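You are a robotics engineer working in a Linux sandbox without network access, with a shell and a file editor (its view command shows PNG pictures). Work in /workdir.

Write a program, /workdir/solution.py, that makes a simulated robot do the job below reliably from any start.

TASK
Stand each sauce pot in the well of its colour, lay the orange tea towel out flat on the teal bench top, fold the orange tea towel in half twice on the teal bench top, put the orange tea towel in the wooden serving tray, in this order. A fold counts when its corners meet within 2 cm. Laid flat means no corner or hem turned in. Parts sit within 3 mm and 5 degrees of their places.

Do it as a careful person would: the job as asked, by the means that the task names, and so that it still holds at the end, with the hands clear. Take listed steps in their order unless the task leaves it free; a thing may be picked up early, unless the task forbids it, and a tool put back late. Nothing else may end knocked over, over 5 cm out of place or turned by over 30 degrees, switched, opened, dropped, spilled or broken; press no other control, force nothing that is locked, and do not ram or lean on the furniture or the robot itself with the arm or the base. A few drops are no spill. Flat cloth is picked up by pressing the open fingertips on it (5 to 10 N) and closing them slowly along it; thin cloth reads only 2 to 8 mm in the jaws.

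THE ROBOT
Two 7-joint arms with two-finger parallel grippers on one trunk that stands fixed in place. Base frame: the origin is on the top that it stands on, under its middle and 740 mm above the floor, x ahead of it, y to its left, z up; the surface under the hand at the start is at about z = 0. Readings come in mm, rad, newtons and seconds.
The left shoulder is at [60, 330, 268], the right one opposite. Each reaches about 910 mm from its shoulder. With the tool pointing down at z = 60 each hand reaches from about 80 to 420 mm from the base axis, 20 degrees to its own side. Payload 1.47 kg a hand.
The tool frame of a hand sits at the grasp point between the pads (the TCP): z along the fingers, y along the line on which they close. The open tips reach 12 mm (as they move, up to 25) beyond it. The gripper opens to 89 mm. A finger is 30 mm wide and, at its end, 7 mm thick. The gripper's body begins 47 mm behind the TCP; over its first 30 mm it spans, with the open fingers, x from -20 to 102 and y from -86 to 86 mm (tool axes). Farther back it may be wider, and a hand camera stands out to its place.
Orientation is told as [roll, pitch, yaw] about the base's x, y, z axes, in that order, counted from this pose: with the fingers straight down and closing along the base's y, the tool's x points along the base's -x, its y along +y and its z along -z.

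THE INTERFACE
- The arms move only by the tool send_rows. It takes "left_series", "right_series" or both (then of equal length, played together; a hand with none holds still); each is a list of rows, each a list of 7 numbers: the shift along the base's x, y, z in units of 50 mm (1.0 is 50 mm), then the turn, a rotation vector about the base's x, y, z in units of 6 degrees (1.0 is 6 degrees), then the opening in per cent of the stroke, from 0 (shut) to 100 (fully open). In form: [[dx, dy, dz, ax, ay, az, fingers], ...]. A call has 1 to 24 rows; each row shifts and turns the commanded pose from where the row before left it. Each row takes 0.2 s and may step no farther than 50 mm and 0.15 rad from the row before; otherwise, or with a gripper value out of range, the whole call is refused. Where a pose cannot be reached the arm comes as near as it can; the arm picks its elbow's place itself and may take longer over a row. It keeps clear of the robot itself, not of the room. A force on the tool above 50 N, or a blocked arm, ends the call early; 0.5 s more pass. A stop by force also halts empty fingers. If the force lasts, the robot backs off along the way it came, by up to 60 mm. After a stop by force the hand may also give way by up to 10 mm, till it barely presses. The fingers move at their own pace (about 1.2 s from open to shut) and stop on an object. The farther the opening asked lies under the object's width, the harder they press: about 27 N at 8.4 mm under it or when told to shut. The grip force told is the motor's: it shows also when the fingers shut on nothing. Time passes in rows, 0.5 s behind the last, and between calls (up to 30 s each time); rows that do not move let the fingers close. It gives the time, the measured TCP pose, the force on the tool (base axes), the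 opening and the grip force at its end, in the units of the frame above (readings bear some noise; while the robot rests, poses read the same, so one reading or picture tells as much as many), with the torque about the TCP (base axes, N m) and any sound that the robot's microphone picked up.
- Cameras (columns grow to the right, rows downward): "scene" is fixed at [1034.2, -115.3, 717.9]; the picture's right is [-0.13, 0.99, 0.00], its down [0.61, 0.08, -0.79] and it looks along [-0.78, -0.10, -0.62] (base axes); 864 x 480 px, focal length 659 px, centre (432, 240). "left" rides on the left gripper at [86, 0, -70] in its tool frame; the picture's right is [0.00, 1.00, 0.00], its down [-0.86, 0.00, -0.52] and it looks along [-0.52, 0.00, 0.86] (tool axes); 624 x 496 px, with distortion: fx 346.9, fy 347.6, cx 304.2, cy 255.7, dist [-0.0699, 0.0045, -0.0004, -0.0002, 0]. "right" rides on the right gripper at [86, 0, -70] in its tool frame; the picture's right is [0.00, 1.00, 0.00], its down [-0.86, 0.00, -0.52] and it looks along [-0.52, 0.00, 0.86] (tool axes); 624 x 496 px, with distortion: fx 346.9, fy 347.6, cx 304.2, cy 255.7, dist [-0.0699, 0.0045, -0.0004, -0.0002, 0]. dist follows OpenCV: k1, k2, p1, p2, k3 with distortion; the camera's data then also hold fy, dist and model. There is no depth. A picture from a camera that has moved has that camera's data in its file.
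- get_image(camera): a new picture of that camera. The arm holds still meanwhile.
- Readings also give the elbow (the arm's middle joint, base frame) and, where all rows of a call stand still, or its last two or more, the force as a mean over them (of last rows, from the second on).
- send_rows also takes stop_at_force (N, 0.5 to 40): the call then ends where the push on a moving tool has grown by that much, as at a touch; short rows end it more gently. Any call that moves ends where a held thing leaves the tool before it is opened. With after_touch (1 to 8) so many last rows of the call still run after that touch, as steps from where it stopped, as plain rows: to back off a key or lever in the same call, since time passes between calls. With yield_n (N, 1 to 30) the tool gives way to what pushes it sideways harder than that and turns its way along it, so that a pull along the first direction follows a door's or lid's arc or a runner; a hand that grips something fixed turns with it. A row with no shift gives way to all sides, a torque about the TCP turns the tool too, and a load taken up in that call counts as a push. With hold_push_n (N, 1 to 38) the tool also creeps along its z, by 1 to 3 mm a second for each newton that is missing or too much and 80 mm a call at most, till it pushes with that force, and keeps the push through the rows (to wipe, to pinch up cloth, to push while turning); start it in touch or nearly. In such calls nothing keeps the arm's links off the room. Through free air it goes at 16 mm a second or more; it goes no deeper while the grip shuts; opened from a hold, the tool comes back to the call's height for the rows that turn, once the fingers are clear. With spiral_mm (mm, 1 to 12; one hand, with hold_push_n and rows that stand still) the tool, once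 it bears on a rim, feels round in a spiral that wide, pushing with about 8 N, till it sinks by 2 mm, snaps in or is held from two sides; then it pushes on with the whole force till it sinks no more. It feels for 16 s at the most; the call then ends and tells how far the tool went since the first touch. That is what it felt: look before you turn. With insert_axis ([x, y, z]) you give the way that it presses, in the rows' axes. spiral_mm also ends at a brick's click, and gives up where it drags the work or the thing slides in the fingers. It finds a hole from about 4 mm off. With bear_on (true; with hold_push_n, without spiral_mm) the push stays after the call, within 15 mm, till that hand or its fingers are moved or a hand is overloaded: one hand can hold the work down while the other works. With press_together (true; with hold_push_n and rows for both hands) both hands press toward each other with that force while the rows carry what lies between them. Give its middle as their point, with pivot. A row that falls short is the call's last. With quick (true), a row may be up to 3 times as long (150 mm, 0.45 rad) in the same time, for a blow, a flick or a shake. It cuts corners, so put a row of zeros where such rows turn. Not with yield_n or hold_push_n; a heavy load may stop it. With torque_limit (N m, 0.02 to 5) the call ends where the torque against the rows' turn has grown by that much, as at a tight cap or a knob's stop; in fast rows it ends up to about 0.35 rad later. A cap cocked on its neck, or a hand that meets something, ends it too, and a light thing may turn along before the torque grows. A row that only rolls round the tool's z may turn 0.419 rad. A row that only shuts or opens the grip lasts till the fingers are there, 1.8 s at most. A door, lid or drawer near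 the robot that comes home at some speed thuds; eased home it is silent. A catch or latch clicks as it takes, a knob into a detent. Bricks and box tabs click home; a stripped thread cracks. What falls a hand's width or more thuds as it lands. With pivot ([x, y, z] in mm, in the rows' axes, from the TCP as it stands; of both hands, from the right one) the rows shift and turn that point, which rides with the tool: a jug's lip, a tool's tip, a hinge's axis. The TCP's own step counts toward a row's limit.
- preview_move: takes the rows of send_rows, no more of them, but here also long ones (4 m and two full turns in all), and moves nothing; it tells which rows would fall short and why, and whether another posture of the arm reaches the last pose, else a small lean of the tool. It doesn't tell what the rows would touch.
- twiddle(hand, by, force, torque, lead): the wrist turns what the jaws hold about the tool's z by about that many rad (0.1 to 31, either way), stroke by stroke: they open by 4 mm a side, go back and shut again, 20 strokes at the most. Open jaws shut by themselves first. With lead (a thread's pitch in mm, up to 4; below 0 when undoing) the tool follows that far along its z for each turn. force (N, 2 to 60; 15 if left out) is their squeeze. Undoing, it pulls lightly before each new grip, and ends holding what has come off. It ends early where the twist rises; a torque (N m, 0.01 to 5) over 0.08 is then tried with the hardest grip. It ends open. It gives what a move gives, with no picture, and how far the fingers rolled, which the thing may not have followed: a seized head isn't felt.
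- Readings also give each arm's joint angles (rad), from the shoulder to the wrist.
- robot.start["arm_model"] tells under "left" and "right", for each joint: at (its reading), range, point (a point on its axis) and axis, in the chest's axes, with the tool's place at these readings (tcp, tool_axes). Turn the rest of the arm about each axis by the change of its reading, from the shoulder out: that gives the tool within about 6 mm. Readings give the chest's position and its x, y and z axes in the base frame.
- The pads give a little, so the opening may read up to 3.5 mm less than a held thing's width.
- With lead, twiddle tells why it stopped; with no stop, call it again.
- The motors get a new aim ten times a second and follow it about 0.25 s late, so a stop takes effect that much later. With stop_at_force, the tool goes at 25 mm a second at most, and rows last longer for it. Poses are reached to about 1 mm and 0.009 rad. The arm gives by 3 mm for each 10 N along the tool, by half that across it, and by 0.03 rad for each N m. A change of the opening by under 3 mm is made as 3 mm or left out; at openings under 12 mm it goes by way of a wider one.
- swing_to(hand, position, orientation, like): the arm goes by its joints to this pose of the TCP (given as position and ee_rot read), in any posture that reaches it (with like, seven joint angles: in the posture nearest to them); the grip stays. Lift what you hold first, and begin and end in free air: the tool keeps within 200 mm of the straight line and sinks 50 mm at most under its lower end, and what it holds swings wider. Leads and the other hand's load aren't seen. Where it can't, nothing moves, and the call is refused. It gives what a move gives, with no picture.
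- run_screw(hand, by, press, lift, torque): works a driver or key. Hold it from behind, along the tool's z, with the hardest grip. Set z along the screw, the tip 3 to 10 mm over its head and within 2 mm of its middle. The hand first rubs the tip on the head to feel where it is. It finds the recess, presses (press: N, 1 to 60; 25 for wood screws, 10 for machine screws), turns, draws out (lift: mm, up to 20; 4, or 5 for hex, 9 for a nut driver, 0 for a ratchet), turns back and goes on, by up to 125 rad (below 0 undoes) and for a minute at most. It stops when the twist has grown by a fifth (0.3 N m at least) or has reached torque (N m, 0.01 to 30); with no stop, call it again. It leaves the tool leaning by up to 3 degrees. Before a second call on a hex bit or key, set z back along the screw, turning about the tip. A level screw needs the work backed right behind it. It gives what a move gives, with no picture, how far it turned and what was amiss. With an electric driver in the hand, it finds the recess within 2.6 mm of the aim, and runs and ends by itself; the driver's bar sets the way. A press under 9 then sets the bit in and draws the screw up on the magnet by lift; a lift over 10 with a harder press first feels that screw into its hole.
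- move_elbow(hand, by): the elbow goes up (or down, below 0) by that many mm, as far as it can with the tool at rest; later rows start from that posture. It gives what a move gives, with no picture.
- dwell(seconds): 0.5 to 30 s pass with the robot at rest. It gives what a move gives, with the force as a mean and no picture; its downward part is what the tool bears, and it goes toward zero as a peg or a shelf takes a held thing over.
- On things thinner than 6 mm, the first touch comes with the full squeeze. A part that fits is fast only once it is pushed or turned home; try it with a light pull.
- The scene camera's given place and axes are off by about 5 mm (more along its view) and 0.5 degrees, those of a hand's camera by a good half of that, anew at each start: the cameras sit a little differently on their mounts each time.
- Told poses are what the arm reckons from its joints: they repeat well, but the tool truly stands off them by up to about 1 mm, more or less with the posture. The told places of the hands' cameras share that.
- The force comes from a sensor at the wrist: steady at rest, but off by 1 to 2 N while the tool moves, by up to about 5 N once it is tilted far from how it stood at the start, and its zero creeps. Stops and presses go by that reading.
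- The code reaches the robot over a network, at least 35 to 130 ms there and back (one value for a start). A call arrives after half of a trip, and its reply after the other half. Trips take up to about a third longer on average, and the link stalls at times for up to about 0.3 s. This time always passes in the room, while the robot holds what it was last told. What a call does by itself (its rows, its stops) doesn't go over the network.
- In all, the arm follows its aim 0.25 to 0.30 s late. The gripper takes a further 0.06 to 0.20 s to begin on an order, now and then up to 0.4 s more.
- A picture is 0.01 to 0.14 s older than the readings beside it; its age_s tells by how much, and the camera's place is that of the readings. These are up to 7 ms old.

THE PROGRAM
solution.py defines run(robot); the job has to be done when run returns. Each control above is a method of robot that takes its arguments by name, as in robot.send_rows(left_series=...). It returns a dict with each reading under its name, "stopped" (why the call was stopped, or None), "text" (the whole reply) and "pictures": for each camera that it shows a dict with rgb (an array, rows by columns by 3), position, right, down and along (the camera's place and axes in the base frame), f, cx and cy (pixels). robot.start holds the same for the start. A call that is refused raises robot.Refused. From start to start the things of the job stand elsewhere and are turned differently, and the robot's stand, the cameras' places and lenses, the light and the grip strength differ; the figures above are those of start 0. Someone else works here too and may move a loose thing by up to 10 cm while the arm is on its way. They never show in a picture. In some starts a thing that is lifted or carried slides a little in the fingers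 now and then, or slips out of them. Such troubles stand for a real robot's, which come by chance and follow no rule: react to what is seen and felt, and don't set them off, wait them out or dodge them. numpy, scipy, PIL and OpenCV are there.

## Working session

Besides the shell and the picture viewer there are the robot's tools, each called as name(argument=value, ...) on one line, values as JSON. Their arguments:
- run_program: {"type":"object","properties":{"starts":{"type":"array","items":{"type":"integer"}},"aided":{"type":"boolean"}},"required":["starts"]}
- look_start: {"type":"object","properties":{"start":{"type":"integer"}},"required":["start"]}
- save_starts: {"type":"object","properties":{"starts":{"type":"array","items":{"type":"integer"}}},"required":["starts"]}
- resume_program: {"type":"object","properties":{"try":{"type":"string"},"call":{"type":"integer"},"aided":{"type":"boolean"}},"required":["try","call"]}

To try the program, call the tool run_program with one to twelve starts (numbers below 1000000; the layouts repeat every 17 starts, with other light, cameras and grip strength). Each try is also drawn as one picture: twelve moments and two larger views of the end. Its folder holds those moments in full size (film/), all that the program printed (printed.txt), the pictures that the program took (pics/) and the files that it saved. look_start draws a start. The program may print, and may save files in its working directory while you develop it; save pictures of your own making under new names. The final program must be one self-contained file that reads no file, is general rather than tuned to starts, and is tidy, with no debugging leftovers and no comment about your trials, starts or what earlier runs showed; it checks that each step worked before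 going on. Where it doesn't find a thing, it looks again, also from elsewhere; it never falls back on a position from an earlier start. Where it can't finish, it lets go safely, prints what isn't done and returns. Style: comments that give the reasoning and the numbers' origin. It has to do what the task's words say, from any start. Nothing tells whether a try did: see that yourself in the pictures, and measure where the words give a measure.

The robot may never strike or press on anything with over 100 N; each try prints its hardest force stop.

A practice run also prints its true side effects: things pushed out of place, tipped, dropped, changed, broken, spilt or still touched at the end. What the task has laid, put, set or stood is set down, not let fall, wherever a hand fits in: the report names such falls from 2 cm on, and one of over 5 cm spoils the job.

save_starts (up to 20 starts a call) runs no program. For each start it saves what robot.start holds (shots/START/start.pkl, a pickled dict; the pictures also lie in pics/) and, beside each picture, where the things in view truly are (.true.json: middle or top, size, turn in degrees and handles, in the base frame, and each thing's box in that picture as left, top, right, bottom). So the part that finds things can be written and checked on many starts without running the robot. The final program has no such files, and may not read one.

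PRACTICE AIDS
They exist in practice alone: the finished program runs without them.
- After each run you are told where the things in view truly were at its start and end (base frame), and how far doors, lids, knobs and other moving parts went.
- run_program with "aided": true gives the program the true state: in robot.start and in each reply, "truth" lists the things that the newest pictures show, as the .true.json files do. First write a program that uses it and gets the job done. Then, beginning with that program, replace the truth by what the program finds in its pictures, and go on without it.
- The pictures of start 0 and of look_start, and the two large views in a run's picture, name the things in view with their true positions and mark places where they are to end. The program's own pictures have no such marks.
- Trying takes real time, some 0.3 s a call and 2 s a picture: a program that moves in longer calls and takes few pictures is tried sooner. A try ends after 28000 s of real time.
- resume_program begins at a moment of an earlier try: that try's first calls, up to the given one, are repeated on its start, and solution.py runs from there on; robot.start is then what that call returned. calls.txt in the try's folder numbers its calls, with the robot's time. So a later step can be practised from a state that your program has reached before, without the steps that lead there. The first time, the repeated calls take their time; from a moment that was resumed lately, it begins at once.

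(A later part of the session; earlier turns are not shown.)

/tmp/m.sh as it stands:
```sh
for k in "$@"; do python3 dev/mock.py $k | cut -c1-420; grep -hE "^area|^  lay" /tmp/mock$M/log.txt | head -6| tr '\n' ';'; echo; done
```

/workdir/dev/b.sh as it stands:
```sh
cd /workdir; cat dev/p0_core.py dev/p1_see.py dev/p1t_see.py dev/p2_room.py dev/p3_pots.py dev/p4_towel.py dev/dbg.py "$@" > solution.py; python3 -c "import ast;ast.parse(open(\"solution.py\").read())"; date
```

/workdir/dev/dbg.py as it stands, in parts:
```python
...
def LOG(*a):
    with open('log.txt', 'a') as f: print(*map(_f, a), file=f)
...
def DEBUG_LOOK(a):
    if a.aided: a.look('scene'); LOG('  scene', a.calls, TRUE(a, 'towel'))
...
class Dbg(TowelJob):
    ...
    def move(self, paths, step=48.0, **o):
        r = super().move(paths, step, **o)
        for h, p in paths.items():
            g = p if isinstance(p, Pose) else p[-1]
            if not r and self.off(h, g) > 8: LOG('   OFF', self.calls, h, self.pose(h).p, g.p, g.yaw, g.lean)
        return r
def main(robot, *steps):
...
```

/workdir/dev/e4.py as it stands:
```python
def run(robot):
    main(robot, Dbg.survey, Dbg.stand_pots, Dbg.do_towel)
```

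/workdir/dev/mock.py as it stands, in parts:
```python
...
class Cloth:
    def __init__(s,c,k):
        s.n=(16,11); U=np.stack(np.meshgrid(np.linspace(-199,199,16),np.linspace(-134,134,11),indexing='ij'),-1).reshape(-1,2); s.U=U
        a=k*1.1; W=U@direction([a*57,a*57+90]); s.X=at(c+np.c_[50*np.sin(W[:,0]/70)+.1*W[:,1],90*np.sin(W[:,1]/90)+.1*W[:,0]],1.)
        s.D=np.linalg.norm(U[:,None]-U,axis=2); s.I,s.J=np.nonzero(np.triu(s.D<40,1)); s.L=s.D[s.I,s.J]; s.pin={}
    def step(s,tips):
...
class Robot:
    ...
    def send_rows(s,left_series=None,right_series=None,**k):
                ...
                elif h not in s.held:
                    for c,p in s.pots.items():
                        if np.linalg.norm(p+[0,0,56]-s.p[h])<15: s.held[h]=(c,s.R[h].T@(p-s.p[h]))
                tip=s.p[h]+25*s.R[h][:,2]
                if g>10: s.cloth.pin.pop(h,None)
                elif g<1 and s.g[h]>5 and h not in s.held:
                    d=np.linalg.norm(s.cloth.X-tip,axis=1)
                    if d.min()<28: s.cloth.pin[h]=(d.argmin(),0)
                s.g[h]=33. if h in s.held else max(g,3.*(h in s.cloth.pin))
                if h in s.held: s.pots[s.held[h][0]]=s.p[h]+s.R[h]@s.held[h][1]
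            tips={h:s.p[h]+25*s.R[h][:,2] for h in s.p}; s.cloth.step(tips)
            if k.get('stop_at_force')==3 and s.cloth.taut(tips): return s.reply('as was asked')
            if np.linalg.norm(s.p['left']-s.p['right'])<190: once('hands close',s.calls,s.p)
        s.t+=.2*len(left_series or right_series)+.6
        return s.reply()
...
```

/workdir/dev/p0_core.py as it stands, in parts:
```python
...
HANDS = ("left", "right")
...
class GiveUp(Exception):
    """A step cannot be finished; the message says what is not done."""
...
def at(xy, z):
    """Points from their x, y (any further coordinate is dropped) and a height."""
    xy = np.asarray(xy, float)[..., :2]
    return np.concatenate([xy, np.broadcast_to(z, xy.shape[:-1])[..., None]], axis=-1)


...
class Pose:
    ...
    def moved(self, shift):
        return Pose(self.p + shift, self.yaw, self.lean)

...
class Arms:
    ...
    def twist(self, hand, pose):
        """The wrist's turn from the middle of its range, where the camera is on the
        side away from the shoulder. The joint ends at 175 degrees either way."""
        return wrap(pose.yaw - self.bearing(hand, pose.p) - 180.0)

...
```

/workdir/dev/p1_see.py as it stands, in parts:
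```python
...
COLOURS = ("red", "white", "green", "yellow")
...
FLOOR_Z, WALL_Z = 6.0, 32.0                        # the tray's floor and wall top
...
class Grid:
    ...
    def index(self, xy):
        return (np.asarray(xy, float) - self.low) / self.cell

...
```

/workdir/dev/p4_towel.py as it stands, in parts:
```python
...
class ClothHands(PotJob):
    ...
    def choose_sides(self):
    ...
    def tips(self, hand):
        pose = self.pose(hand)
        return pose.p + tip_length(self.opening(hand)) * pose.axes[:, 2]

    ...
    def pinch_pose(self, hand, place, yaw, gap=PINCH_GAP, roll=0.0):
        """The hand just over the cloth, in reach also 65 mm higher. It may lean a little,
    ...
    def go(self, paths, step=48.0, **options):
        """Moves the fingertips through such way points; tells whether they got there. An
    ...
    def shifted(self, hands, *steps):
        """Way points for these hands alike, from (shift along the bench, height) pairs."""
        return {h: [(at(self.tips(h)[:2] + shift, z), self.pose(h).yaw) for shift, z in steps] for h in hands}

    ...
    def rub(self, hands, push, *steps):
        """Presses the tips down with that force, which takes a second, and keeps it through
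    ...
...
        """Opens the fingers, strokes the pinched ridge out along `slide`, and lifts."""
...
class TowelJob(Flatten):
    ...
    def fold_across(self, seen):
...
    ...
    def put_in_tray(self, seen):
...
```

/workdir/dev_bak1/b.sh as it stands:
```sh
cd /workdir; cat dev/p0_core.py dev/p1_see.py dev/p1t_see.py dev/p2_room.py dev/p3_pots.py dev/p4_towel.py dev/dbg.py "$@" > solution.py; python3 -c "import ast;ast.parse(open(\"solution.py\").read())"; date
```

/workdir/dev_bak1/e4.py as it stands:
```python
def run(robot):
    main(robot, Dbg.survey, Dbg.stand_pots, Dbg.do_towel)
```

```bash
        """Presses the open tips on the cloth with 7 N and closes them slowly along it. Tells
        whether each hand then reads at least that much cloth; if not, all let go."""
        self.rub(hands, 7.0, (slide, 0.0, 4))
        LOG("  pinch", [(h, self.tips(h), self.pose(h).yaw, self.opening(h)) for h in hands], self.now["time"])
        caught = all(self.opening(h) > least for h in hands)
        if not caught:
            self.release(hands)
        return caught

    def pinch(self, poses, seen=None):
        return self.come_down(poses, PINCH_GAP, seen) and self.close_on(poses)

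    def release(self, hands, slide=(0.0, 0.0), gap=44.0):
        """Opens the fingers, strokes the pinched ridge out along `slide`, and lifts."""
        if any(self.gap[h] == 0 for h in hands):
            self.grip(dict.fromkeys(hands, gap))
        if np.any(slide):
            any(self.go(self.shifted(hands, (part * slide, 7)), 16.0) for part in (1.0, 0.5))
        if not self.lift(hands, 85.0, 40.0):
            self.move({h: self.pose(h).moved(-50 * self.pose(h).axes[:, 2]) for h in hands}, 40.0)

    def drop_all(self):
        """Lowers whatever cloth the hands hold, if they can in the work area, and lets go."""
        held = [h for h in HANDS if self.gap[h] == 0]
        if not held:
            return
        if any(self.has_cloth(h) and self.tips(h)[2] > 45 for h in held):
            shift = at(self.middle - np.mean([self.tips(h)[:2] for h in held], axis=0), 0)
            self.go({h: [(self.tips(h) + shift, self.pose(h).yaw)] for h in held})
        low = [h for h in held if self.has_cloth(h) and self.tips(h)[2] > 20]
        if low and self.room_at(np.array([at(self.tips(h), 18) for h in low])) > 25:
            self.go(self.shifted(low, (0.0, 18)), 30.0)
        self.release(held, gap=60.0)


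# ------------------------------------------------------ laying the towel flat

def corner_flaw(corner, toward):
    """Near 0 for a square corner with straight sides, one of which runs toward the place."""
    skew = min(abs(wrap(heading(side) - heading(toward - corner.place))) for side in corner.sides)
    return abs(corner.angle - 90) / 20 + max(0.0, corner.crooked - 1.5) / 2 + skew / 20


def flaws(seen):
    """What the towel lacks to lie flat, in mm: of its length, its width and each corner.
    Flat cloth measures up to 11 mm under its size, and its corners up to 7 mm rounded;
    the least that a hem or a corner turns in is about 15 mm."""
    return np.r_[(LONG, SHORT) - seen.spans.min(axis=1) - 12, seen.cuts - 9].clip(0)


class Flatten(ClothHands):
    """Lifted near both ends of a long hem, the towel hangs flat and can be laid flat. In
    a heap these corners are not to be seen, so gravity finds them: the end that trails
    last is a corner, the end that trails last from a corner is the opposite one, and when
    the towel is laid from these two the other two stick out."""

    def __init__(self, robot):
        super().__init__(robot)
        self.chance = np.random.default_rng(0)   # so that a repeated try differs a little
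        self.trailed = False   # the towel lies as it was trailed, its best end toward the aid
        self.lays = []         # the directions in which it has been laid from a hem since then
        self.tidied = []       # the flaws worked on since it was last laid

    def tip_pose(self, hand, tip):
        """The hand over a tip, closing as nearly across it as may be; else None."""
        yaw = heading(tip.spot - tip.place)
        if hand == self.aid:
            yaw = self.yaw + np.clip(wrap(yaw + 180 - self.yaw), -50, 50)
        return next(filter(None, (self.either_way(hand, tip.spot, yaw + turn)
                                  for turn in (0, 25, -25, 50, -50, 75, -75))), None)

    def best_end(self, seen):
        """Of the ends that the lead hand can pinch, the way to the one that sticks out
        most; a square corner counts for more."""
        def merit(way):
            tip = seen.tip(way)
            if self.tip_pose(self.lead, tip) is None:
                return -np.inf
            square = any(dist(c.place, tip.place) < 15 and abs(c.angle - 85) < 20 for c in seen.corners)
            return dist(tip.place, seen.middle) + 40 * square + 30 * tip.plain + self.chance.uniform(0, 25)

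        return max(direction(np.arange(0.0, 360.0, 20.0)), key=merit)

    def take_end(self, hand, seen, way):
        """Pinches the towel across the end that lies farthest along `way`. The height of a
        heap is not known, so the hand looks again from close by, and feels for the cloth."""
        tip = seen.tip(way)
        low = self.tip_pose(hand, tip)
        self.gap[hand] = PINCH_GAP
        hovers = [low.moved(-height * low.axes[:, 2]) for height in (130, 100, 65)] if low else []
        seen = any(self.in_reach(hand, pose) and self.travel(hand, pose) for pose in hovers) and self.outline_now(hand)
        if not seen:
            return False
        LOG("  end", hand, tip, seen.tip(way, tip.place))
        tip = seen.tip(way, tip.place)
        low = self.tip_pose(hand, tip)
        if low is None or not (tip.plain or hand == self.lead) or not self.travel(hand, low.moved(65 * UP)):
            return False
        self.move({hand: low.moved(30 * UP)}, 25.0)
        self.move({hand: low}, 6.0, stop_at_force=6.0)
        return self.close_on([hand])

    def trail(self):
        """The lead hand lifts the towel clear, over the aid's end of the work area, and
        lays most of it out toward its own side."""
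        hand, middle = self.lead, self.middle
        start, turned = middle - 240 * self.side, self.yaw - 60 * self.side[1]
        self.last_seen = start
        self.stand_off(self.aid)
        self.last_seen = middle + 60 * self.side
        via = (self.tips(hand)[:2] + start) / 2
        via[0] = max(via[0], middle[0])
        return (self.lift([hand], 60.0) and self.has_cloth(hand)
                and self.haul({hand: [(at(via, 400), turned), (at(start, 480), turned)]})
                and self.haul({hand: [(at(middle + 195 * self.side, 165), self.yaw)]}, 35.0))

    def spread(self, way):
        """Lifts the towel with both hands, draws it taut between them and drags it along
        `way` till the hands are nearly down. Tells whether both still have it."""
        middle = self.middle
        span = dist(*(self.tips(h)[:2] for h in HANDS))
        offset = {self.aid: -np.clip(span / 2, 155, 178)}
        offset[self.lead] = offset[self.aid] + np.clip(span - 20, 215, 330)

        def both(points):
            return {h: [(p + at(offset[h] * self.side, 0), self.yaw) for p in points] for h in HANDS}

        if not (self.lift(HANDS, 50.0, 25.0) and self.haul(both([at(middle, 300)]), 35.0)):
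            return False
        self.go({self.lead: [(at(middle + (offset[self.aid] + 448) * self.side, 300), self.yaw)]}, 10.0, stop_at_force=3.0)
        offset[self.lead] = offset[self.aid] + (self.tips(self.lead) - self.tips(self.aid))[:2] @ self.side - 4
        LOG("  span", offset[self.lead] - offset[self.aid], way, [self.opening(h) for h in HANDS], self.now["time"])
        DEBUG_LOOK(self)
        self.go(self.shifted([self.lead], (-35 * self.side, 300)))   # slack for the swivels
        self.last_seen, self.tidied = middle, []
        for late, short in sorted(itertools.product(range(0, 91, 15), range(0, 91, 15)), key=lambda o: o[0] + 1.1 * o[1]):
            path = self.lay_path(middle + way * late * AHEAD, way, short)
            stroked = at(path[-1][:2] + way * 30 * AHEAD, 5)
            poses = depth_in(self.bench, stroked) > 32 and self.tip_poses(both(path + [stroked]))
            if poses:
                for hand in HANDS:
                    self.prepare(hand, poses[hand])
                if self.reaches(self.tip_poses(both(path))):
                    LOG("  lay", late, short)
                    return self.haul(both(path[:1]), 35.0) and self.haul(both(path[1:]), 28.0)
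        return False

    def lay_by_hem(self, way, turn_over=False):
        """Lays the towel with the held hem leading. The strip between the fingers and the
        hem hangs in front, so the hands land going backward, which draws it out. They open
        pressing on the cloth, which undoes the pinch, and drag on till all is taut again.
        Dragged the other way, the towel lands on its other face, and the strip is stroked out."""
        way = -way if turn_over else way
        self.lays.append(way)
        forward = way * AHEAD
        if not self.spread(way):
            return
        if turn_over:
            self.go(self.shifted(HANDS, (0.0, 7)), 14.0)
            self.release(HANDS, 45 * forward)
        elif self.haul(self.shifted(HANDS, (-28 * forward, 9)), 14.0):
            DEBUG_LOOK(self)
            self.rub(HANDS, 4.0, (21 * forward, 42.0, 4), (32 * forward, 42.0, 4))
            self.release(HANDS)

    def hem_poses(self, a, b):
        """Both hands over the ends of the hem that has the cloth to its left from a to b."""
        along = unit(b - a)
        spots = [end + HEM_IN * left_of(along) for end in (a + END_IN * along, b - END_IN * along)]
        spots.sort(key=lambda p: -p @ self.side)
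        return {h: self.pinch_pose(h, p, heading(spots[1] - spots[0])) for h, p in zip((self.lead, self.aid), spots)}

    def long_hem(self, seen):
        """The hands' poses at what looks most like a long hem, and the direction of its lay.
        The hem that trailed in the last lay is the one that lies best."""
        options = []
        for a, b in itertools.permutations(seen.corners, 2):
            length, along = dist(a.place, b.place), unit(b.place - a.place)
            run = 2 * ((seen.nearest(b.place) - seen.nearest(a.place)) % len(seen.points))
            if not (300 < length < LONG + 20 and run < 1.2 * length and abs(along[1]) > 0.5):
                continue
            way, poses = int(np.sign(along[1])), self.hem_poses(a.place, b.place)
            cost = (corner_flaw(a, b.place) + corner_flaw(b, a.place) + abs(length - LONG) / 25
                    + 2 * (1 - seen.hem_share(a.place, b.place, STRIPE_IN[0])))
            # The more of the towel lies open, the surer it is that its corners are real ones.
            if cost < 2.5 + 12 * max(0.0, seen.share - 0.5) and all(poses.values()):
                options.append((cost + 2.5 * (self.lays[-1:] == [way]), poses, way))
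            LOG("  pair", a.place, b.place, cost, way, all(poses.values()))
        return min(options, key=lambda o: o[0])[1:] if options else None

    def free_corner(self, held):
        """After a lay from opposite corners: the picture, and in it the corner that is
        a long hem away from the held one."""
        seen = self.see_from(self.lead, self.middle + 30 * self.side, 460.0)
        options = [(corner_flaw(c, held) + abs(dist(c.place, held) - 372) / 30, c.place)
                   for c in (seen.corners if seen else [])
                   if 290 < dist(c.place, held) < LONG and c.place[0] - held[0] > 70]
        LOG("  options", options)
        return seen, min(options, key=lambda o: o[0])[1] if options else None

    def uncover(self, seen, held, corner):
        """The two flaps overlap, and the other one would hook over this hem if it lay on
        top. Its stripes then show there, which run 20 degrees askew to the hem. In that
        case it is drawn back toward the fold. Tells whether the cloth was touched."""
        along = unit(corner - held)
        outward = left_of(along) * np.sign(left_of(along)[0])
        overlap, own = (wrap(4 * (seen.grain(p) - heading(along))) / 4
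                        for p in (held + 0.45 * (corner - held) - 30 * outward, corner - 45 * (along + outward)))
        flap = seen.tip(outward)
        LOG("  flap", overlap, own, flap.place, (flap.place - held) @ outward)
        if abs(overlap - own / 2) < 13.5 or (flap.place - held) @ outward < 25:
            return False
        spot = flap.place + 42 * unit(flap.spot - flap.place)
        if self.pinch({self.lead: self.pinch_pose(self.lead, spot, self.yaw)}):
            for aside in (0.05, 0.15, 0.25, 0.35):
                goal = held + 0.95 * dist(spot, held) * unit(self.side + aside * AHEAD)
                path = self.shifted([self.lead], (0.2 * (goal - spot), 50), (0.8 * (goal - spot), 50), (goal - spot, 22))
                if self.tip_poses(path):
                    self.go(path, 30.0)
                    break
            self.release([self.lead])
        return True

    def by_opposite_corners(self):
        """From a trailed towel to one laid from a long hem. Where its trailing end lies too
        near to be the opposite corner, the towel is put down; that end is then a better one."""
        seen = self.see_from(self.aid, self.middle - 100 * self.side, 380.0, self.yaw - 45 * self.side[1])
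        length = dist(seen.tip(-self.side).place, self.tips(self.lead)[:2]) if seen else 0.0
        LOG("  length", length)
        if length < 300 or not self.take_end(self.aid, seen, -self.side):
            end = max((self.middle + s * self.side for s in range(140, 330, 20)),
                      key=lambda p: min(depth_in(self.bench, p), 70) + p @ self.side / 10)
            self.trailed = self.go({self.lead: [(at(end, 18), self.yaw)]}, 35.0)
            return
        if not (self.spread(-1) and self.haul(self.shifted(HANDS, (-25 * AHEAD, 8)), 20.0)):
            return
        self.release([self.lead])
        held = self.tips(self.aid)[:2]
        seen, corner = self.free_corner(held)
        if corner is not None and self.uncover(seen, held, corner):
            seen, corner = self.free_corner(held)
        if corner is not None:
            ends = sorted((corner, held), key=lambda p: p[1])
            if self.pinch({self.lead: self.hem_poses(*ends)[self.lead]}):
                self.lay_by_hem(1)

    def drag_out(self, seen, across):
        """Unrolls a hem that is tucked under, by dragging the towel away from it: the
        tucked strip stays behind on the bench. A strip takes twice its width to unroll."""
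        frame = seen.frame
        sides = [(frame[k], frame[(k + 1) % 4]) for k in ((0, 2) if across else (1, 3))]
        a, b = max(sides, key=lambda s: seen.hem_share(*s, STRIPE_IN[not across]) + self.chance.uniform(0, 0.15))
        outward = -left_of(unit(b - a))
        spot = (a + b) / 2 - 30 * outward
        hand = self.lead if outward @ self.side > 0 else self.aid
        poses = self.hem_poses(a, b) if across else {hand: self.either_way(hand, spot, heading(outward) + 90)}
        if not all(poses.values()):
            return False

        def possible(run):
            ends = {h: pose.moved(at(run * outward, 0)) for h, pose in poses.items()}
            return self.room_at(at(np.linspace(a, b, 9) + run * outward, 5)) > 5 and all(
                self.tips_allowed(h, p.p) and self.in_reach(h, p) and depth_in(self.bench, p.p) > 18 for h, p in ends.items())

        wanted = min(2 * flaws(seen)[int(across)] + 40, 100)
        run = next(filter(possible, np.arange(wanted, 19.0, -10.0)), None)
        LOG("TIDY drag", across, outward, wanted, run, [seen.hem_share(*s, STRIPE_IN[not across]) for s in sides], self.now["time"])
        if run is None or not self.come_down(poses, 12.0, seen):
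            return False
        self.rub(poses, 4.0, (run * outward, 12.0, int(run / 9) + 1))
        self.release(poses)
        return True

    def stroke_corner(self, seen, k):
        """Strokes a corner that is turned over on top back out, and presses its kink flat."""
        before, corner, after = seen.frame[[k - 1, k, (k + 1) % 4]]
        outward = unit(unit(corner - before) + unit(corner - after))
        edge = seen.points[seen.nearest(corner)]
        reach = seen.cuts[k] + 18
        hand = self.lead if (corner - seen.middle) @ self.side > 0 else self.aid
        pose = self.either_way(hand, edge - reach * outward, heading(outward) + 90, 12.0)
        LOG("TIDY corner", hand, edge, seen.cuts[k], self.now["time"])
        if not self.come_down({hand: pose}, 12.0, seen):
            return False
        self.go(self.shifted([hand], (0.0, 6), (reach * outward, 6)), 9.0)
        self.rub([hand], 5.0, (6 * outward, 12.0, 2))
        self.release([hand])
        return True

    def tidy(self, seen):
        """Works on a small flaw of a towel that lies open; tells whether there was one to try."""
        lacking = flaws(seen)
        for k in (1, 0, 2, 3, 4, 5) if seen.share > 0.8 and lacking.max() < 45 else ():
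            if lacking[k] and self.tidied.count(k) < (3 if k == 1 else 1):
                self.tidied.append(k)
                if self.stroke_corner(seen, k - 2) if k > 1 else self.drag_out(seen, k == 1):
                    return True
        return False

    def flatten(self, seen):
        """One step toward a flat towel. Where lays from a hem lead nowhere, it starts afresh."""
        trailed, self.trailed = self.trailed, False
        if self.tidy(seen):
            return
        hem = len(self.lays) < (6 if seen.share > 0.8 else 3) and self.long_hem(seen)
        LOG("FLATTEN", "hem" if hem else "trailed" if trailed else "heap", self.now["time"])
        if hem:
            # A corner that stroking did not mend is turned under; on the other face it is on top.
            lacking = flaws(seen)
            if self.pinch(hem[0], seen):
                self.lay_by_hem(hem[1], turn_over=lacking[:2].max() < 8 and lacking[2:].any())
            else:
                self.lays.append(hem[1])
        else:
            self.lays = []
            if self.take_end(self.lead, seen, -self.side if trailed else self.best_end(seen)) and self.trail():
                self.by_opposite_corners()


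# ------------------------------------------------- folding and putting it away

def is_folded(seen, times):
    """Whether the outline is that of the towel folded so many times. Where two corners
    miss each other by 20 mm, a side grows by half of that, or an end by all of it."""
    if times == 0:
        return not flaws(seen).any()
    size = np.array([LONG / times, SHORT / 2])
    return (np.all(seen.spans.max(axis=1) < size + (14, 12)) and np.all(seen.spans.min(axis=1) > size - 28)
            and seen.cuts.max() < 22)


class TowelJob(Flatten):
    """Folds the flat towel and puts it in the tray."""

    def fold_lengthwise(self, seen):
        """Pinched at both ends of its middle line and lifted, the two halves hang side by
        side, and they stay so when the towel is laid down with a drag."""
        middle, yaw, size = seen.box
        along = direction(yaw) * np.sign(direction(yaw) @ self.side)
        poses = {}
        for hand, sign in ((self.aid, -1), (self.lead, 1)):
            rim = seen.points[(seen.points - middle) @ along * sign > size[0] / 2 - 60]
            across = (rim - middle) @ left_of(along)
            spot = middle + sign * (size[0] / 2 - 18) * along + (across.min() + across.max()) / 2 * left_of(along)
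            poses[hand] = self.pinch_pose(hand, spot, heading(-along))
        if not self.pinch(poses, seen):
            return
        # The cloth hangs 125 mm. It is turned square to the bench on the way up.
        half = dist(*(self.tips(h)[:2] for h in HANDS)) / 2 * self.side
        crease = self.last_seen = self.middle - 67 * AHEAD

        def both(*steps):
            return {h: [(at(crease + back * AHEAD + sign * half, z), self.yaw) for back, z in steps]
                    for h, sign in ((self.aid, -1), (self.lead, 1))}

        if (self.lift(HANDS, 165.0, 25.0) and self.haul(both((170, 165)), 25.0)
                and self.haul(both((150, 125), (0, 7)), 16.0)):
            self.release(HANDS, -45 * AHEAD, 32.0)
            self.last_seen = self.middle

    def edge_pose(self, hand, edge, inward, gap, turn):
        """The hand astride the middle of an end, its outer finger 6 mm beside the cloth.
        It rolls a little, so that this finger gets down to the lowest layer."""
        return self.pinch_pose(hand, edge + (gap / 2 - 6) * inward, heading(inward) + turn, gap, -1.5 * np.sign(turn))

    def pinch_edge(self, hand, pose, inward, gap, seen):
        """The hand slides as it closes, so that the inner finger stands still and the
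        outer one sweeps up all layers. One layer alone reads under 4 mm."""
        return self.come_down({hand: pose}, gap, seen) and self.close_on([hand], gap / 2 * inward, least=4.5)

    def fold_across(self, seen):
        """Takes the lead's end of the strip over to the other end, on a flat arc. The 34 mm
        curled up in the fingers spring open when they let go, and the end then comes to
        lie 54 mm past where they were."""
        middle, yaw, size = seen.box
        way = -direction(yaw) * np.sign(direction(yaw) @ self.side)
        length = seen.spans[0].mean()
        start, end = middle - (length / 2 - 32) * way, middle + (length / 2 - 54) * way
        radius = dist(start, end) / 2
        arc = [at(start + radius * (1 - x) * way, 16 + 0.75 * radius * z) for x, z in direction(np.arange(20.0, 181.0, 20.0))]
        plans = []
        for hand, turn in itertools.product(HANDS, (90, -90)):
            take = self.edge_pose(hand, middle - length / 2 * way, way, PINCH_GAP, turn)
            poses = [take and self.tips_at(hand, p, take.yaw) for p in arc]
            if all(poses):
                plans.append((sum(np.linalg.norm(p.lean) + abs(self.twist(hand, p)) / 20 for p in poses), hand, take))
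        if not plans:
            raise GiveUp("no hand reaches both ends of the towel to fold it")
        _, hand, take = min(plans, key=lambda p: p[0])
        self.stand_off(other(hand))
        if self.pinch_edge(hand, take, way, PINCH_GAP, seen) and self.haul({hand: [(p, take.yaw) for p in arc]}, 25.0):
            self.release([hand])
            self.last_seen = middle + length / 4 * way

    def put_in_tray(self, seen):
        """Held by the middle of its open end, the folded towel hangs 150 mm with all layers
        in the fingers. It is laid along the tray, which is 30 mm longer than it. Tells
        whether it was lifted."""
        middle, yaw, size = seen.box
        inward = direction(yaw) * np.sign(direction(yaw) @ self.side)
        edge, gap = middle - size[0] / 2 * inward, 56.0
        up = [at(edge + run * inward, z) for run, z in ((78, 90), (175, 215), (175, 275))]
        plans = []
        for hand, sign, turn in itertools.product(HANDS, (-1, 1), (90, -90)):
            way = sign * direction(self.tray.yaw)
            take, yaw = self.edge_pose(hand, edge, inward, gap, turn), heading(-way) + turn
            down = [at(self.tray.middle + run * way, FLOOR_Z + z) for run, z in ((-98, 270), (-98, 168), (-111, 154), (53, 16))]
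            poses = [take and self.tips_at(hand, p, y) for path, y in ((up, take and take.yaw), (down, yaw)) for p in path]
            if all(poses) and self.clearance(poses[-1].moved(25 * UP), gap) > 0:
                swing = abs(self.twist(hand, poses[3]) - self.twist(hand, take))
                plans.append((sum(np.linalg.norm(p.lean) for p in poses + [take, poses[-1]]) + 12 * (sign > 0) + swing / 20,
                              hand, take, yaw, down))
        if not plans:
            raise GiveUp("no hand reaches both the towel and the tray")
        _, hand, take, yaw, down = min(plans, key=lambda p: p[0])
        LOG("TRAY", hand, edge, take.yaw, yaw, down[-1], _, self.now["time"])
        self.park(other(hand))
        if not self.pinch_edge(hand, take, inward, gap, seen):
            return False
        if self.haul({hand: [(p, take.yaw) for p in up]}, 25.0):
            DEBUG_LOOK(self)
            self.load[hand] = np.array(list(itertools.product((-75, 75), (0,), (60, 130, 200))), float)
            over = self.travel(hand, self.tips_at(hand, down[0], yaw), 30.0)
            self.load[hand] = np.zeros((0, 3))
            if over and self.haul({hand: [(p, yaw) for p in down[1:]]}, 14.0):
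                self.release([hand], gap=gap)
        return True

    def see_tray(self):
        """The towel's outline in the tray, or None if it is not there."""
        hand = self.nearer_hand(self.tray.middle)
        self.park(other(hand))
        self.gap[hand] = STROKE
        view = self.look_at(hand, at(self.tray.middle, FLOOR_Z), 340.0)
        seen = view and Outline(view, self.tray.box, None, FLOOR_Z + 8)
        LOG("  pic", "#%d" % self.pics, hand, "t", self.now["time"], seen and seen.found and (seen.share, seen.box, seen.spans.min(1), seen.spans.max(1), seen.cuts, depth_in(self.tray.box, seen.points).min()), TRUE(self, "towel"))
        return seen if seen and seen.found and seen.share > 0.04 else None

    def take_from_tray(self, seen):
        """Lifts a towel that did not land well back onto the bench."""
        spot = min(seen.cells, key=lambda p: dist(p, self.tray.middle))
        for hand in (self.lead, self.aid):
            low = self.tips_at(hand, at(spot, FLOOR_Z + 6), self.bearing(hand, spot) + 180, PINCH_GAP)
            self.gap[hand] = PINCH_GAP
            self.park(other(hand))
            if low and self.travel(hand, low.moved(90 * UP)):
                self.move({hand: low}, 6.0, stop_at_force=6.0)
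                if self.close_on([hand]):
                    self.last_seen = self.middle - 80 * self.side
                    self.lift([hand], 420.0)
                    goal = self.tips_at(hand, at(self.last_seen, 420), self.bearing(hand, self.last_seen) + 180)
                    if goal and self.travel(hand, goal):
                        self.go(self.shifted([hand], (0.0, 60)), 30.0)
                        self.go(self.shifted([hand], (0.0, 20)), 10.0, stop_at_force=6.0)
                        self.release([hand], gap=60.0)
                return

    def do_towel(self):
        """Each round looks at the towel and does what its state calls for. `folds` is the
        number of folds last seen done, -1 while the towel has not been seen flat."""
        self.choose_sides()
        folds = -1
        for _ in range(70):
            seen = self.see_towel(*[(480.0, 2.0), (460.0, 5.0), (330.0, 8.0), (330.0, 8.0)][folds + 1])
            folds = next((n for n in (folds + 1, folds) if 0 <= n <= 2 and is_folded(seen, n)), -1)
            LOG("STATE", folds, self.now["time"])
            if folds < 2:
                (self.flatten, self.fold_lengthwise, self.fold_across)[folds + 1](seen)
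            elif self.refind_tray() and self.put_in_tray(seen):
                self.drop_all()
                seen = self.see_tray()
                if seen and np.abs(seen.box[2] - (LONG / 2, SHORT / 2)).max() < 20:
                    LOG("END", self.now["time"], TRUE(self, "towel"))
                    return
                if seen:
                    self.take_from_tray(seen)
            self.drop_all()
            DEBUG_LIMIT(self)
        raise GiveUp("the towel is not " + ("laid flat", "folded", "folded twice", "in the tray")[folds + 1])

    def refind_tray(self):
        return True
E
cat > dev/e5.py <<'E'
def run(robot):
    def skip(j):
        j.pots = {}; j.well_colours = list(COLOURS)
        global is_folded
        real = is_folded
        is_folded = lambda seen, n: seen.share > (0.72, .3, .1)[n] and seen.share < (2, .72, .4)[n]
    main(robot, Dbg.survey, skip, Dbg.do_towel)
E
sed -i 's/^T_LIMIT = 760/T_LIMIT = 800/' dev/dbg.py; sh dev/b.sh dev/e5.py; export OMP_NUM_THREADS=1; (M=a sh /tmp/m.sh 0 3 > /tmp/o1 2>&1 &  M=b sh /tmp/m.sh 5 13 > /tmp/o2 2>&1; wait); cat /tmp/o1 /tmp/o2
```

```text
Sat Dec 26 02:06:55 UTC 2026
hands close 110 {'left': array([ 276.05, -237.48,   32.3 ]), 'right': array([ 410.71, -362.48,   66.41])}
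ik 423 left [ 499. -241.   71.] [ 154. -140.  506.]
limit 423 left [-165.  -60.  201.   91.   67.   54.  -75.]
hands close 471 {'left': array([ 275.95, -244.  ,   32.28]), 'right': array([ 432.8 , -340.6 ,   66.38])}
GIVEUP time
0 t=810 630 swings 9 rear -132 0; GIVEUP time; done 810 56.2;  [188.7, 494.4, 294.3, 232.8]
area 1 [381,-399] 64.2 53.7;  lay 0 0;  lay 15 30;  lay 0 0;  lay 15 30;  lay 0 0;
hands close 84 {'left': array([ 245.99, -198.99,   32.29]), 'right': array([ 339.33, -356.69,   74.24])}
hands close 530 {'left': array([ 246.05, -187.12,   32.24]), 'right': array([ 392.22, -298.95,   66.39])}
GIVEUP time
3 t=836 646 swings 7 rear -134 0; GIVEUP time; done 836 59.3;  [884.0, 621.2, 474.2, 300.6]
area 1 [351,-354] 11.5 0;  lay 0 0;  lay 30 0;  lay 0 0;  lay 30 0;  lay 0 0;
hands close 83 {'left': array([ 241.01, -134.74,   32.29]), 'right': array([ 338.21, -288.46,   74.24])}
hands close 272 {'left': array([ 240.99, -127.95,   32.25]), 'right': array([ 386.9 , -239.3 ,   66.38])}
hands close 479 {'left': array([ 241.02, -137.04,   32.29]), 'right': array([ 338.44, -291.43,   74.27])}
GIVEUP time
5 t=827 636 swings 9 rear -145 0; GIVEUP time; done 827 57.3;  [508.2, 306.7, 513.3, 103.9]
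area 1 [346,-292] 24.1 3.6;  lay 0 0;  lay 0 0;  lay 0 0;  lay 0 0;  lay 0 0;
hands close 82 {'left': array([ 208.99, -170.98,   32.29]), 'right': array([ 366.82, -265.37,   66.36])}
hands close 342 {'left': array([ 209.05, -171.02,   32.21]), 'right': array([ 309.89, -325.27,   74.  ])}
hands close 530 {'left': array([ 208.99, -161.2 ,   32.27]), 'right': array([ 355.47, -272.22,   66.4 ])}
limit 572 right [-44. -29.   7. 182.   8.  27.  45.]
GIVEUP time
13 t=869 668 swings 7 rear -148 0; GIVEUP time; done 869 59.3;  [601.4, 669.2, 399.3, 267.4]
area 1 [314,-326] 22.2 2.18;  lay 0 0;  lay 30 0;  lay 0 0;  lay 30 0;  lay 0 0;
```

```bash
cd /workdir; python3 - <<'E'
s=open('dev/mock.py').read()
s=s.replace("        s.D=np.linalg.norm(U[:,None]","        if os.environ.get('FLAT'): s.X=at(np.array([355,-340.])+U[:,::-1]*(1.04,1),1.)\n        s.D=np.linalg.norm(U[:,None]")
s=s.replace("max(g,3.*(h in s.cloth.pin))","max(g,(6. if os.environ.get('FLAT') else 3.)*(h in s.cloth.pin))")
s=s.replace("np.linalg.norm(s.p['left']-s.p['right'])<190","np.linalg.norm(s.p['left']-s.p['right'])<170")
open('dev/mock.py','w').write(s)
E
export OMP_NUM_THREADS=1; (M=a sh /tmp/m.sh 0 > /tmp/o1 2>&1 &  FLAT=1 M=b sh /tmp/m.sh 3 > /tmp/o2 2>&1; wait); cat /tmp/o1 /tmp/o2; grep -v -E "^(  pic|  pair|survey)" /tmp/mocka/log.txt | cut -c1-140 | sed -n '25,75p'; echo; grep -v -E "^(  pair|survey)" /tmp/mockb/log.txt | cut -c1-150 | head -30
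```

```text
ik 423 left [ 499. -241.   71.] [ 154. -140.  506.]
limit 423 left [-165.  -60.  201.   91.   67.   54.  -75.]
hands close 473 {'left': array([ 275.95, -244.  ,   32.28]), 'right': array([ 380.97, -367.95,   74.24])}
GIVEUP time
0 t=810 630 swings 9 rear -132 0; GIVEUP time; done 810 44.4;  [188.7, 494.4, 294.3, 232.8]
area 1 [381,-399] 64.2 53.7;  lay 0 0;  lay 15 30;  lay 0 0;  lay 15 30;  lay 0 0;
GIVEUP time
3 t=820 630 swings 11 rear -137 0; GIVEUP time; done 820 45.7;  [884.0, 621.2, 474.2, 300.6]
area 1 [351,-354] 11.5 0;  lay 0 0;  lay 45 15;  lay 0 0;  lay 45 0;  lay 0 0;
  options ((1.21 [514,-554]))
  flap 37.2 4.32 [451,-351] 71.7
  pinch ((right [411,-362,9] 90 3)) 141
  options ((1.2 [514,-554]))
  pinch ((right [455,-542,9] 127 3)) 154
  span 375 1 (3 3) 157
  lay 15 30
STATE -1 174
FLATTEN heap 174
  end right ([475,-617] [456,-600] True) ([474,-616] [456,-599] True)
  pinch ((right [456,-599,9] 137 3)) 182
  length 358
  end left ([381,-236] [390,-263] True) ([382,-244] [389,-271] True)
  pinch ((left [389,-271,9] 105 3)) 204
  span 434 -1 (3 3) 207
  lay 0 0
  options ((1.23 [514,-554]))
  flap 8.01 3.44 [449,-349] 70.5
  pinch ((right [455,-542,9] 127 3)) 225
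  span 375 1 (3 3) 229
  lay 15 30
STATE -1 246
FLATTEN heap 246
  end right ([477,-614] [457,-599] True) ([477,-614] [457,-599] True)
  pinch ((right [457,-599,9] 142 3)) 254
   swivel left 1.53 0.0474 0
  length 358
  end left ([381,-236] [390,-263] True) ([382,-244] [389,-271] True)
  pinch ((left [389,-271,9] 105 3)) 277
  span 434 -1 (3 3) 280
  lay 0 0
  options ((1.22 [514,-554]))
  flap 8.02 4.36 [451,-350] 71.6
  pinch ((right [455,-542,9] 127 3)) 299
  span 375 1 (3 3) 302
  lay 15 30
STATE -1 319
FLATTEN heap 319
  end right ([476,-616] [457,-599] True) ([475,-617] [456,-600] True)
  pinch ((right [456,-600,9] 138 3)) 327
  length 358
  end left ([381,-236] [390,-263] True) ([382,-244] [389,-271] True)
  pinch ((left [389,-271,9] 105 3)) 349
  span 434 -1 (3 3) 352
  lay 0 0
   swivel right 1.57 0.0288 1.59e-14
  options ((1.2 [514,-554]))
  flap 8.02 5.52 [450,-349] 71.6
  pinch ((right [455,-542,9] 127 3)) 372
  span 375 1 (3 3) 375
  lay 15 30

area 1 [351,-354] 11.5 0
  pic #9 right t 12.4 (1.01 ([355,-340] 90 [402,282]) [399,282] [402,282] [2.3,2.22,2.37,2.6] 1) {[[216,-539,1],[494,-539,1],[216,-141,1],[494,-141,1]
STATE 0 12.4
  pinch ((left [355,-157,9] 90 6) (right [355,-523,9] 90 6)) 24
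  pic #11 right t 40 (0.353 ([365,-354] 90.1 [395,151]) [378,81] [395,143] [1.1,0.2,11.0,6.5] 1) {[[441,-552,1],[380,-541,1],[439,-157,1],[380,-164,1]
STATE 1 40
  pinch ((right [365,-514,9] 180 6)) 46
  pic #13 right t 55.2 (0.203 ([367,-277] 90 [234,143]) [47.7,77.7] [228,140] [15.4,5.4,11.3,12.2] 1) {[[384,-276,1],[358,-369,1],[438,-165,1],[380,-1
STATE 2 55.2
TRAY right [367,-160] -180 -173 [288,431,22] 79.3 55.2
  pinch ((right [367,-210,7] 180 6)) 64.6
  pic #15 left t 91.2 (0.0526 ([307,340] 108 [172,58]) [164,23] [168,49] [80,209,54,3] 0.916) {[[352,35,1],[389,135,1],[318,251,1],[283,386,1]]}
  pinch ((right [294,378,11] 252 6)) 106
  pic #16 right t 122 (0.0479 ([353,-253] 124 [94.1,84.3]) [65.2,46.8] [84.5,81.2] [245,274,315,8451] 1) {[[362,-210,1],[365,-235,1],[354,-264,1],[330
STATE -1 122
FLATTEN heap 122
  pic #17 right t 126 (0.0491 ([352,-252] 123 [94.7,84.6]) [67.0,51.3] [84.8,81.3] [204,351,411,637] 1) {[[362,-210,1],[365,-235,1],[354,-264,1],[330,
  end right ([341,-205] [354,-227] True) ([340,-205] [352,-227] True)
  pinch ((right [352,-227,9] 298 6)) 132
  pic #18 left t 149 (0.0598 ([350,-415] 87.4 [213,50]) [193,24] [193,43] [41,171,115,61] 0.846) {[[342,-544,54],[352,-508,1],[348,-358,1],[361,-298,1
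  length 240
  pic #19 right t 157 (0.103 ([351,-508] 92 [335,55]) [314,21] [318,48] [2063,11,222,1369] 1) {[[351,-548,1],[352,-509,1],[347,-435,1],[360,-339,1]]}
  pic #20 right t 158 (0.102 ([350,-509] 91.4 [335,54]) [319,20] [323,47] [429,13,264,462] 1) {[[351,-548,1],[352,-509,1],[347,-435,1],[360,-339,1]]}
STATE -1 158
FLATTEN trailed 158
  pic #21 right t 161 (0.0979 ([351,-511] 91.9 [329,54]) [312,21] [316,45] [1857,17,5572,751] 1) {[[351,-548,1],[352,-509,1],[347,-435,1],[360,-339,1]
  end right ([358,-341] [351,-368] True) ([357,-346] [349,-373] True)
  pinch ((right [349,-373,9] 253 6)) 167
  pic #22 left t 182 (0.0717 ([350,-401] 89.8 [238,55]) [207,26] [217,51] [17,705,83,118] 0.879) {[[339,-280,1],[343,-316,1],[344,-553,56],[347,-540,2
  length 268
```

```bash
cd /workdir; grep -v -E "^(  pair|survey)" /tmp/mocka/log.txt | cut -c1-120 | awk '/^STATE -1 (4[5-9]|5[0-6])/{p=1} p' | head -40; grep -c . /tmp/mocka/log.txt; grep -E "ELBOW|OFF|FENCE|no tr" /tmp/mocka/log.txt | head
```

```text
STATE -1 463
FLATTEN heap 463
  pic #41 right t 465 (0.629 ([377,-423] 90.3 [396,198]) [375,175] [395,193] [4.6,1.9,3.0,9.3] 1) {[[452,-611,1],[281,-5
  end right ([476,-620] [458,-601] True) ([467,-620] [453,-600] True)
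  pinch ((right [453,-600,9] 125 3)) 472
  pic #42 left t 486 (0.0805 ([386,-418] 85 [302,55]) [250,24] [273,44] [9,241,362,102] 0.878) {[[386,-589,107],[387,-52
  length 328
  pic #43 left t 487 (0.0295 ([381,-342] 87.5 [134,30]) [133,22] [133,29] [898,226,386,213] 0.919) {[[386,-590,106],[386
  end left ([386,-266] [385,-294] True) ([384,-275] [385,-303] True)
  pinch ((left [385,-303,9] 92.4 3)) 493
  span 405 -1 (3 3) 497
  lay 0 0
  pic #44 right t 509 (0.552 ([378,-444] 90.4 [433,208]) [279,61] [433,198] [1.6,2.1,66.8,25.2] 1) {[[334,-637,1],[483,-
  options ()
  pic #45 right t 514 (0.553 ([379,-444] 90 [433,207]) [279,60] [432,200] [1.8,2.7,81.5,25.1] 1) {[[334,-637,1],[483,-58
STATE -1 514
FLATTEN hem 514
  pinch ((right [430,-563,9] 114 3) (left [306,-284,9] 114 3)) 522
  span 327 1 (3 3) 525
  lay 15 45
   swivel left 109 10.8 5.17e-14
   swivel left 4.92 4.13 5.17e-14
  pic #47 right t 545 (0.529 ([381,-411] 84.5 [381,189]) [330,118] [373,183] [3.7,1.9,11.8,16.9] 1) {[[294,-559,1],[428,
STATE -1 545
FLATTEN heap 545
  pic #48 right t 547 (0.524 ([381,-412] 84.8 [379,187]) [329,126] [371,181] [4.9,3.4,10.3,16.9] 1) {[[294,-559,1],[428,
  end right ([436,-607] [426,-584] True) ([436,-605] [425,-582] True)
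  pinch ((right [425,-582,9] 114 3)) 553
   swivel left 3.62 0.372 0
  pic #49 left t 569 (0.0998 ([388,-420] 87.2 [288,56]) [222,18] [233,50] [300,300,24,41] 0.868) {[[354,-561,1],[382,-59
  length 319
  pic #50 left t 570 (0.0415 ([389,-355] 88.7 [132,47]) [96.8,17.3] [96.8,46.6] [85,923,45,1302] 0.868) {[[352,-566,1],[
  end left ([370,-276] [376,-303] True) ([371,-289] [376,-317] True)
  pinch ((left [376,-317,9] 101 3)) 576
  span 399 -1 (3 3) 580
  lay 0 0
  pic #51 right t 592 (0.53 ([370,-447] 89.6 [418,201]) [289,56] [412,200] [1.0,1.9,43.2,17.3] 1) {[[457,-595,1],[360,-6
  options ((1.2 [459,-595]))
  flap -27.6 12 [470,-322] 136
  pinch ((right [433,-341,9] 90 3)) 599
235
```

```bash
cd /workdir; python3 - <<'E'
s=open('dev/p4_towel.py').read()
old=s[s.index("        if turn_over:\n            self.go(self.shifted(HANDS, (0.0, 7))"):s.index("    def hem_poses")]
new='''        ends = {h: self.pinch_pose(h, self.tips(h)[:2] + 25 * forward, self.yaw) for h in HANDS}
        if turn_over or not all(ends.values()):
            self.go(self.shifted(HANDS, (0.0, 7)), 14.0)
            self.release(HANDS, 45 * forward)
        elif not self.move({h: end.moved(at(-53 * forward, 0)) for h, end in ends.items()}, 14.0):
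            DEBUG_LOOK(self)
            self.rub(HANDS, 4.0, (21 * forward, 42.0, 4), (32 * forward, 42.0, 4))
            self.release(HANDS)

'''
s=s.replace(old,new)
s=s.replace("((78, 90), (175, 215), (175, 275))","((78, 90), (175, 215), (175, 255))").replace("((-98, 270), (-98, 168)","((-98, 250), (-98, 168)")
old=s[s.index("                swing = abs(self.twist(hand, poses[3])"):s.index("        if not plans:\n            raise GiveUp(\"no hand reaches both the towel and the tray")]
new='''                leans = [np.linalg.norm(p.lean) for p in [take] + poses]
                swing = abs(self.twist(hand, poses[3]) - self.twist(hand, take))
                plans.append((2 * (leans[0] + leans[-1]) + np.mean(leans) + 8 * (sign > 0) + swing / 20, hand, take, yaw, down))
'''
s=s.replace(old,new)
open('dev/p4_towel.py','w').write(s)
E
cat > dev/e7.py <<'E'
def run(robot):
    def skip(j):
        j.pots = {c: (w, FLOOR_Z) for c, w in zip(COLOURS, j.tray.wells)}; j.well_colours = list(COLOURS); j.choose_sides()
        class S: pass
        s = S(); s.box = (j.middle - 100 * j.side, 90., np.array([198., 141.])); s.spans = np.array([[400.]])
        j.pinch_edge = lambda *a: LOG('EDGE', a[0], a[1].p, a[1].yaw, a[1].lean)
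        j.put_in_tray(s); s.box = (j.middle, 90., 0); j.fold_across(s)
    main(robot, Dbg.survey, skip)
E
sh dev/b.sh dev/e7.py; export OMP_NUM_THREADS=1; f(){ for k in "$@"; do python3 dev/mock.py $k >/dev/null; echo $k $(grep -hE "^(area|TRAY|EDGE|GIVE|Trace)" /tmp/mock$M/log.txt | cut -c1-80); done; }; (M=a f 0 1 2 3 4 5 6 7 8 > /tmp/o1 2>&1 &  M=b f 9 10 11 12 13 14 15 16 > /tmp/o2 2>&1; wait); cat /tmp/o1 /tmp/o2
```

```text
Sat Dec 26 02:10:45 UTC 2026
0 area 1 [381,-399] 64.2 53.7 TRAY right [381,-200] -180 -213 [362,74,22] 11 10.4 EDGE right [381,-221,32] -180 [0.0,1.5] EDGE right [381,-586,34] 180 [0.0,-1.5]
1 area 1 [366,-244] 23.1 3.6 TRAY left [366,-45] -180 -164 [276,434,22] 20.5 10.4 EDGE left [366,-66,32] -180 [0.0,1.5] EDGE right [366,-431,34] 180 [0.0,-1.5]
2 area 1 [351,-329] 14 0 TRAY right [351,-130] -180 -131 [269,225,22] 8.48 10.4 EDGE right [351,-151,32] -180 [0.0,1.5] EDGE right [351,-516,34] 180 [0.0,-1.5]
3 area 1 [351,-354] 11.5 0 TRAY left [351,-155] -180 -173 [288,431,22] 25.8 10.4 EDGE left [351,-176,32] -180 [0.0,1.5] EDGE right [351,-541,34] 180 [0.0,-1.5]
4 area 1 [366,-369] 27.6 18.6 TRAY right [366,-170] -180 -29 [286,-49,22] 12.3 10.4 EDGE right [366,-191,32] -180 [0.0,1.5] EDGE right [366,-556,34] 180 [0.0,-1.5]
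5 area 1 [346,-292] 24.1 3.6 TRAY left [346,-93] -180 -184 [302,442,22] 15.8 10.4 EDGE left [346,-114,32] -180 [0.0,1.5] EDGE right [346,-479,34] 180 [0.0,-1.5]
6 area 1 [351,-329] 14 0 TRAY right [351,-130] -180 -207 [327,222,22] 10.2 10.4 EDGE right [351,-151,32] -180 [0.0,1.5] EDGE right [351,-516,34] 180 [0.0,-1.5]
7 area 1 [331,-307] 34.5 12 TRAY left [331,-108] -180 76 [409,31,22] 14.2 10.4 EDGE left [331,-129,32] -180 [0.0,1.5] EDGE right [331,-494,34] 180 [0.0,-1.5]
8 area 1 [351,-354] 11.5 0 TRAY right [351,-155] -180 -19 [232,199,22] 16.5 10.4 EDGE right [351,-176,32] -180 [0.0,1.5] EDGE right [351,-541,34] 180 [0.0,-1.5]
9 area 1 [366,-244] 23.1 3.6 TRAY left [366,-45] -180 -133 [264,431,22] 23.4 10.4 EDGE left [366,-66,32] -180 [0.0,1.5] EDGE right [366,-431,34] 180 [0.0,-1.5]
10 area 1 [351,-354] 11.5 0 TRAY right [351,-155] -180 -101 [206,208,22] 9.53 10.4 EDGE right [351,-176,32] -180 [0.0,1.5] EDGE right [351,-541,34] 180 [0.0,-1.5]
11 area 1 [366,3] 26.1 3.6 TRAY left [366,202] -180 86 [341,491,22] 24.3 10.4 EDGE left [366,181,32] -180 [0.0,1.5] EDGE left [366,-184,34] 180 [0.0,-1.5]
12 area 1 [314,-259] 36.8 5.8 TRAY left [314,-60] -180 -181 [348,244,22] 12.7 10.4 EDGE left [314,-81,32] -180 [0.0,1.5] EDGE right [314,-446,34] 180 [0.0,-1.5]
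13 area 1 [314,-326] 22.2 2.18 TRAY right [314,-127] -180 -181 [168,162,22] 12.1 10.4 EDGE right [314,-148,32] -180 [0.0,1.5] EDGE right [314,-513,34] 180 [0.0,-1.5]
14 area 1 [351,-354] 11.5 0 TRAY left [351,-155] -1.42e-14 26 [292,105,22] 15.5 10.4 EDGE left [351,-176,32] -1.42e-14 [0.0,-1.5] EDGE right [351,-541,34] 180 [0.0,-1.5]
15 area 1 [351,-329] 14 0 TRAY right [351,-130] -180 -162 [281,336,22] 15.9 10.4 EDGE right [351,-151,32] -180 [0.0,1.5] EDGE right [351,-516,34] 180 [0.0,-1.5]
16 area 1 [351,-329] 14 0 TRAY right [351,-130] -180 -183 [279,276,22] 9.02 10.4 EDGE right [351,-151,32] -180 [0.0,1.5] EDGE right [351,-516,34] 180 [0.0,-1.5]
```

```bash
cd /workdir; sh dev/b.sh dev/e4.py
```

```text
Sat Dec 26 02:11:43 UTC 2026
```

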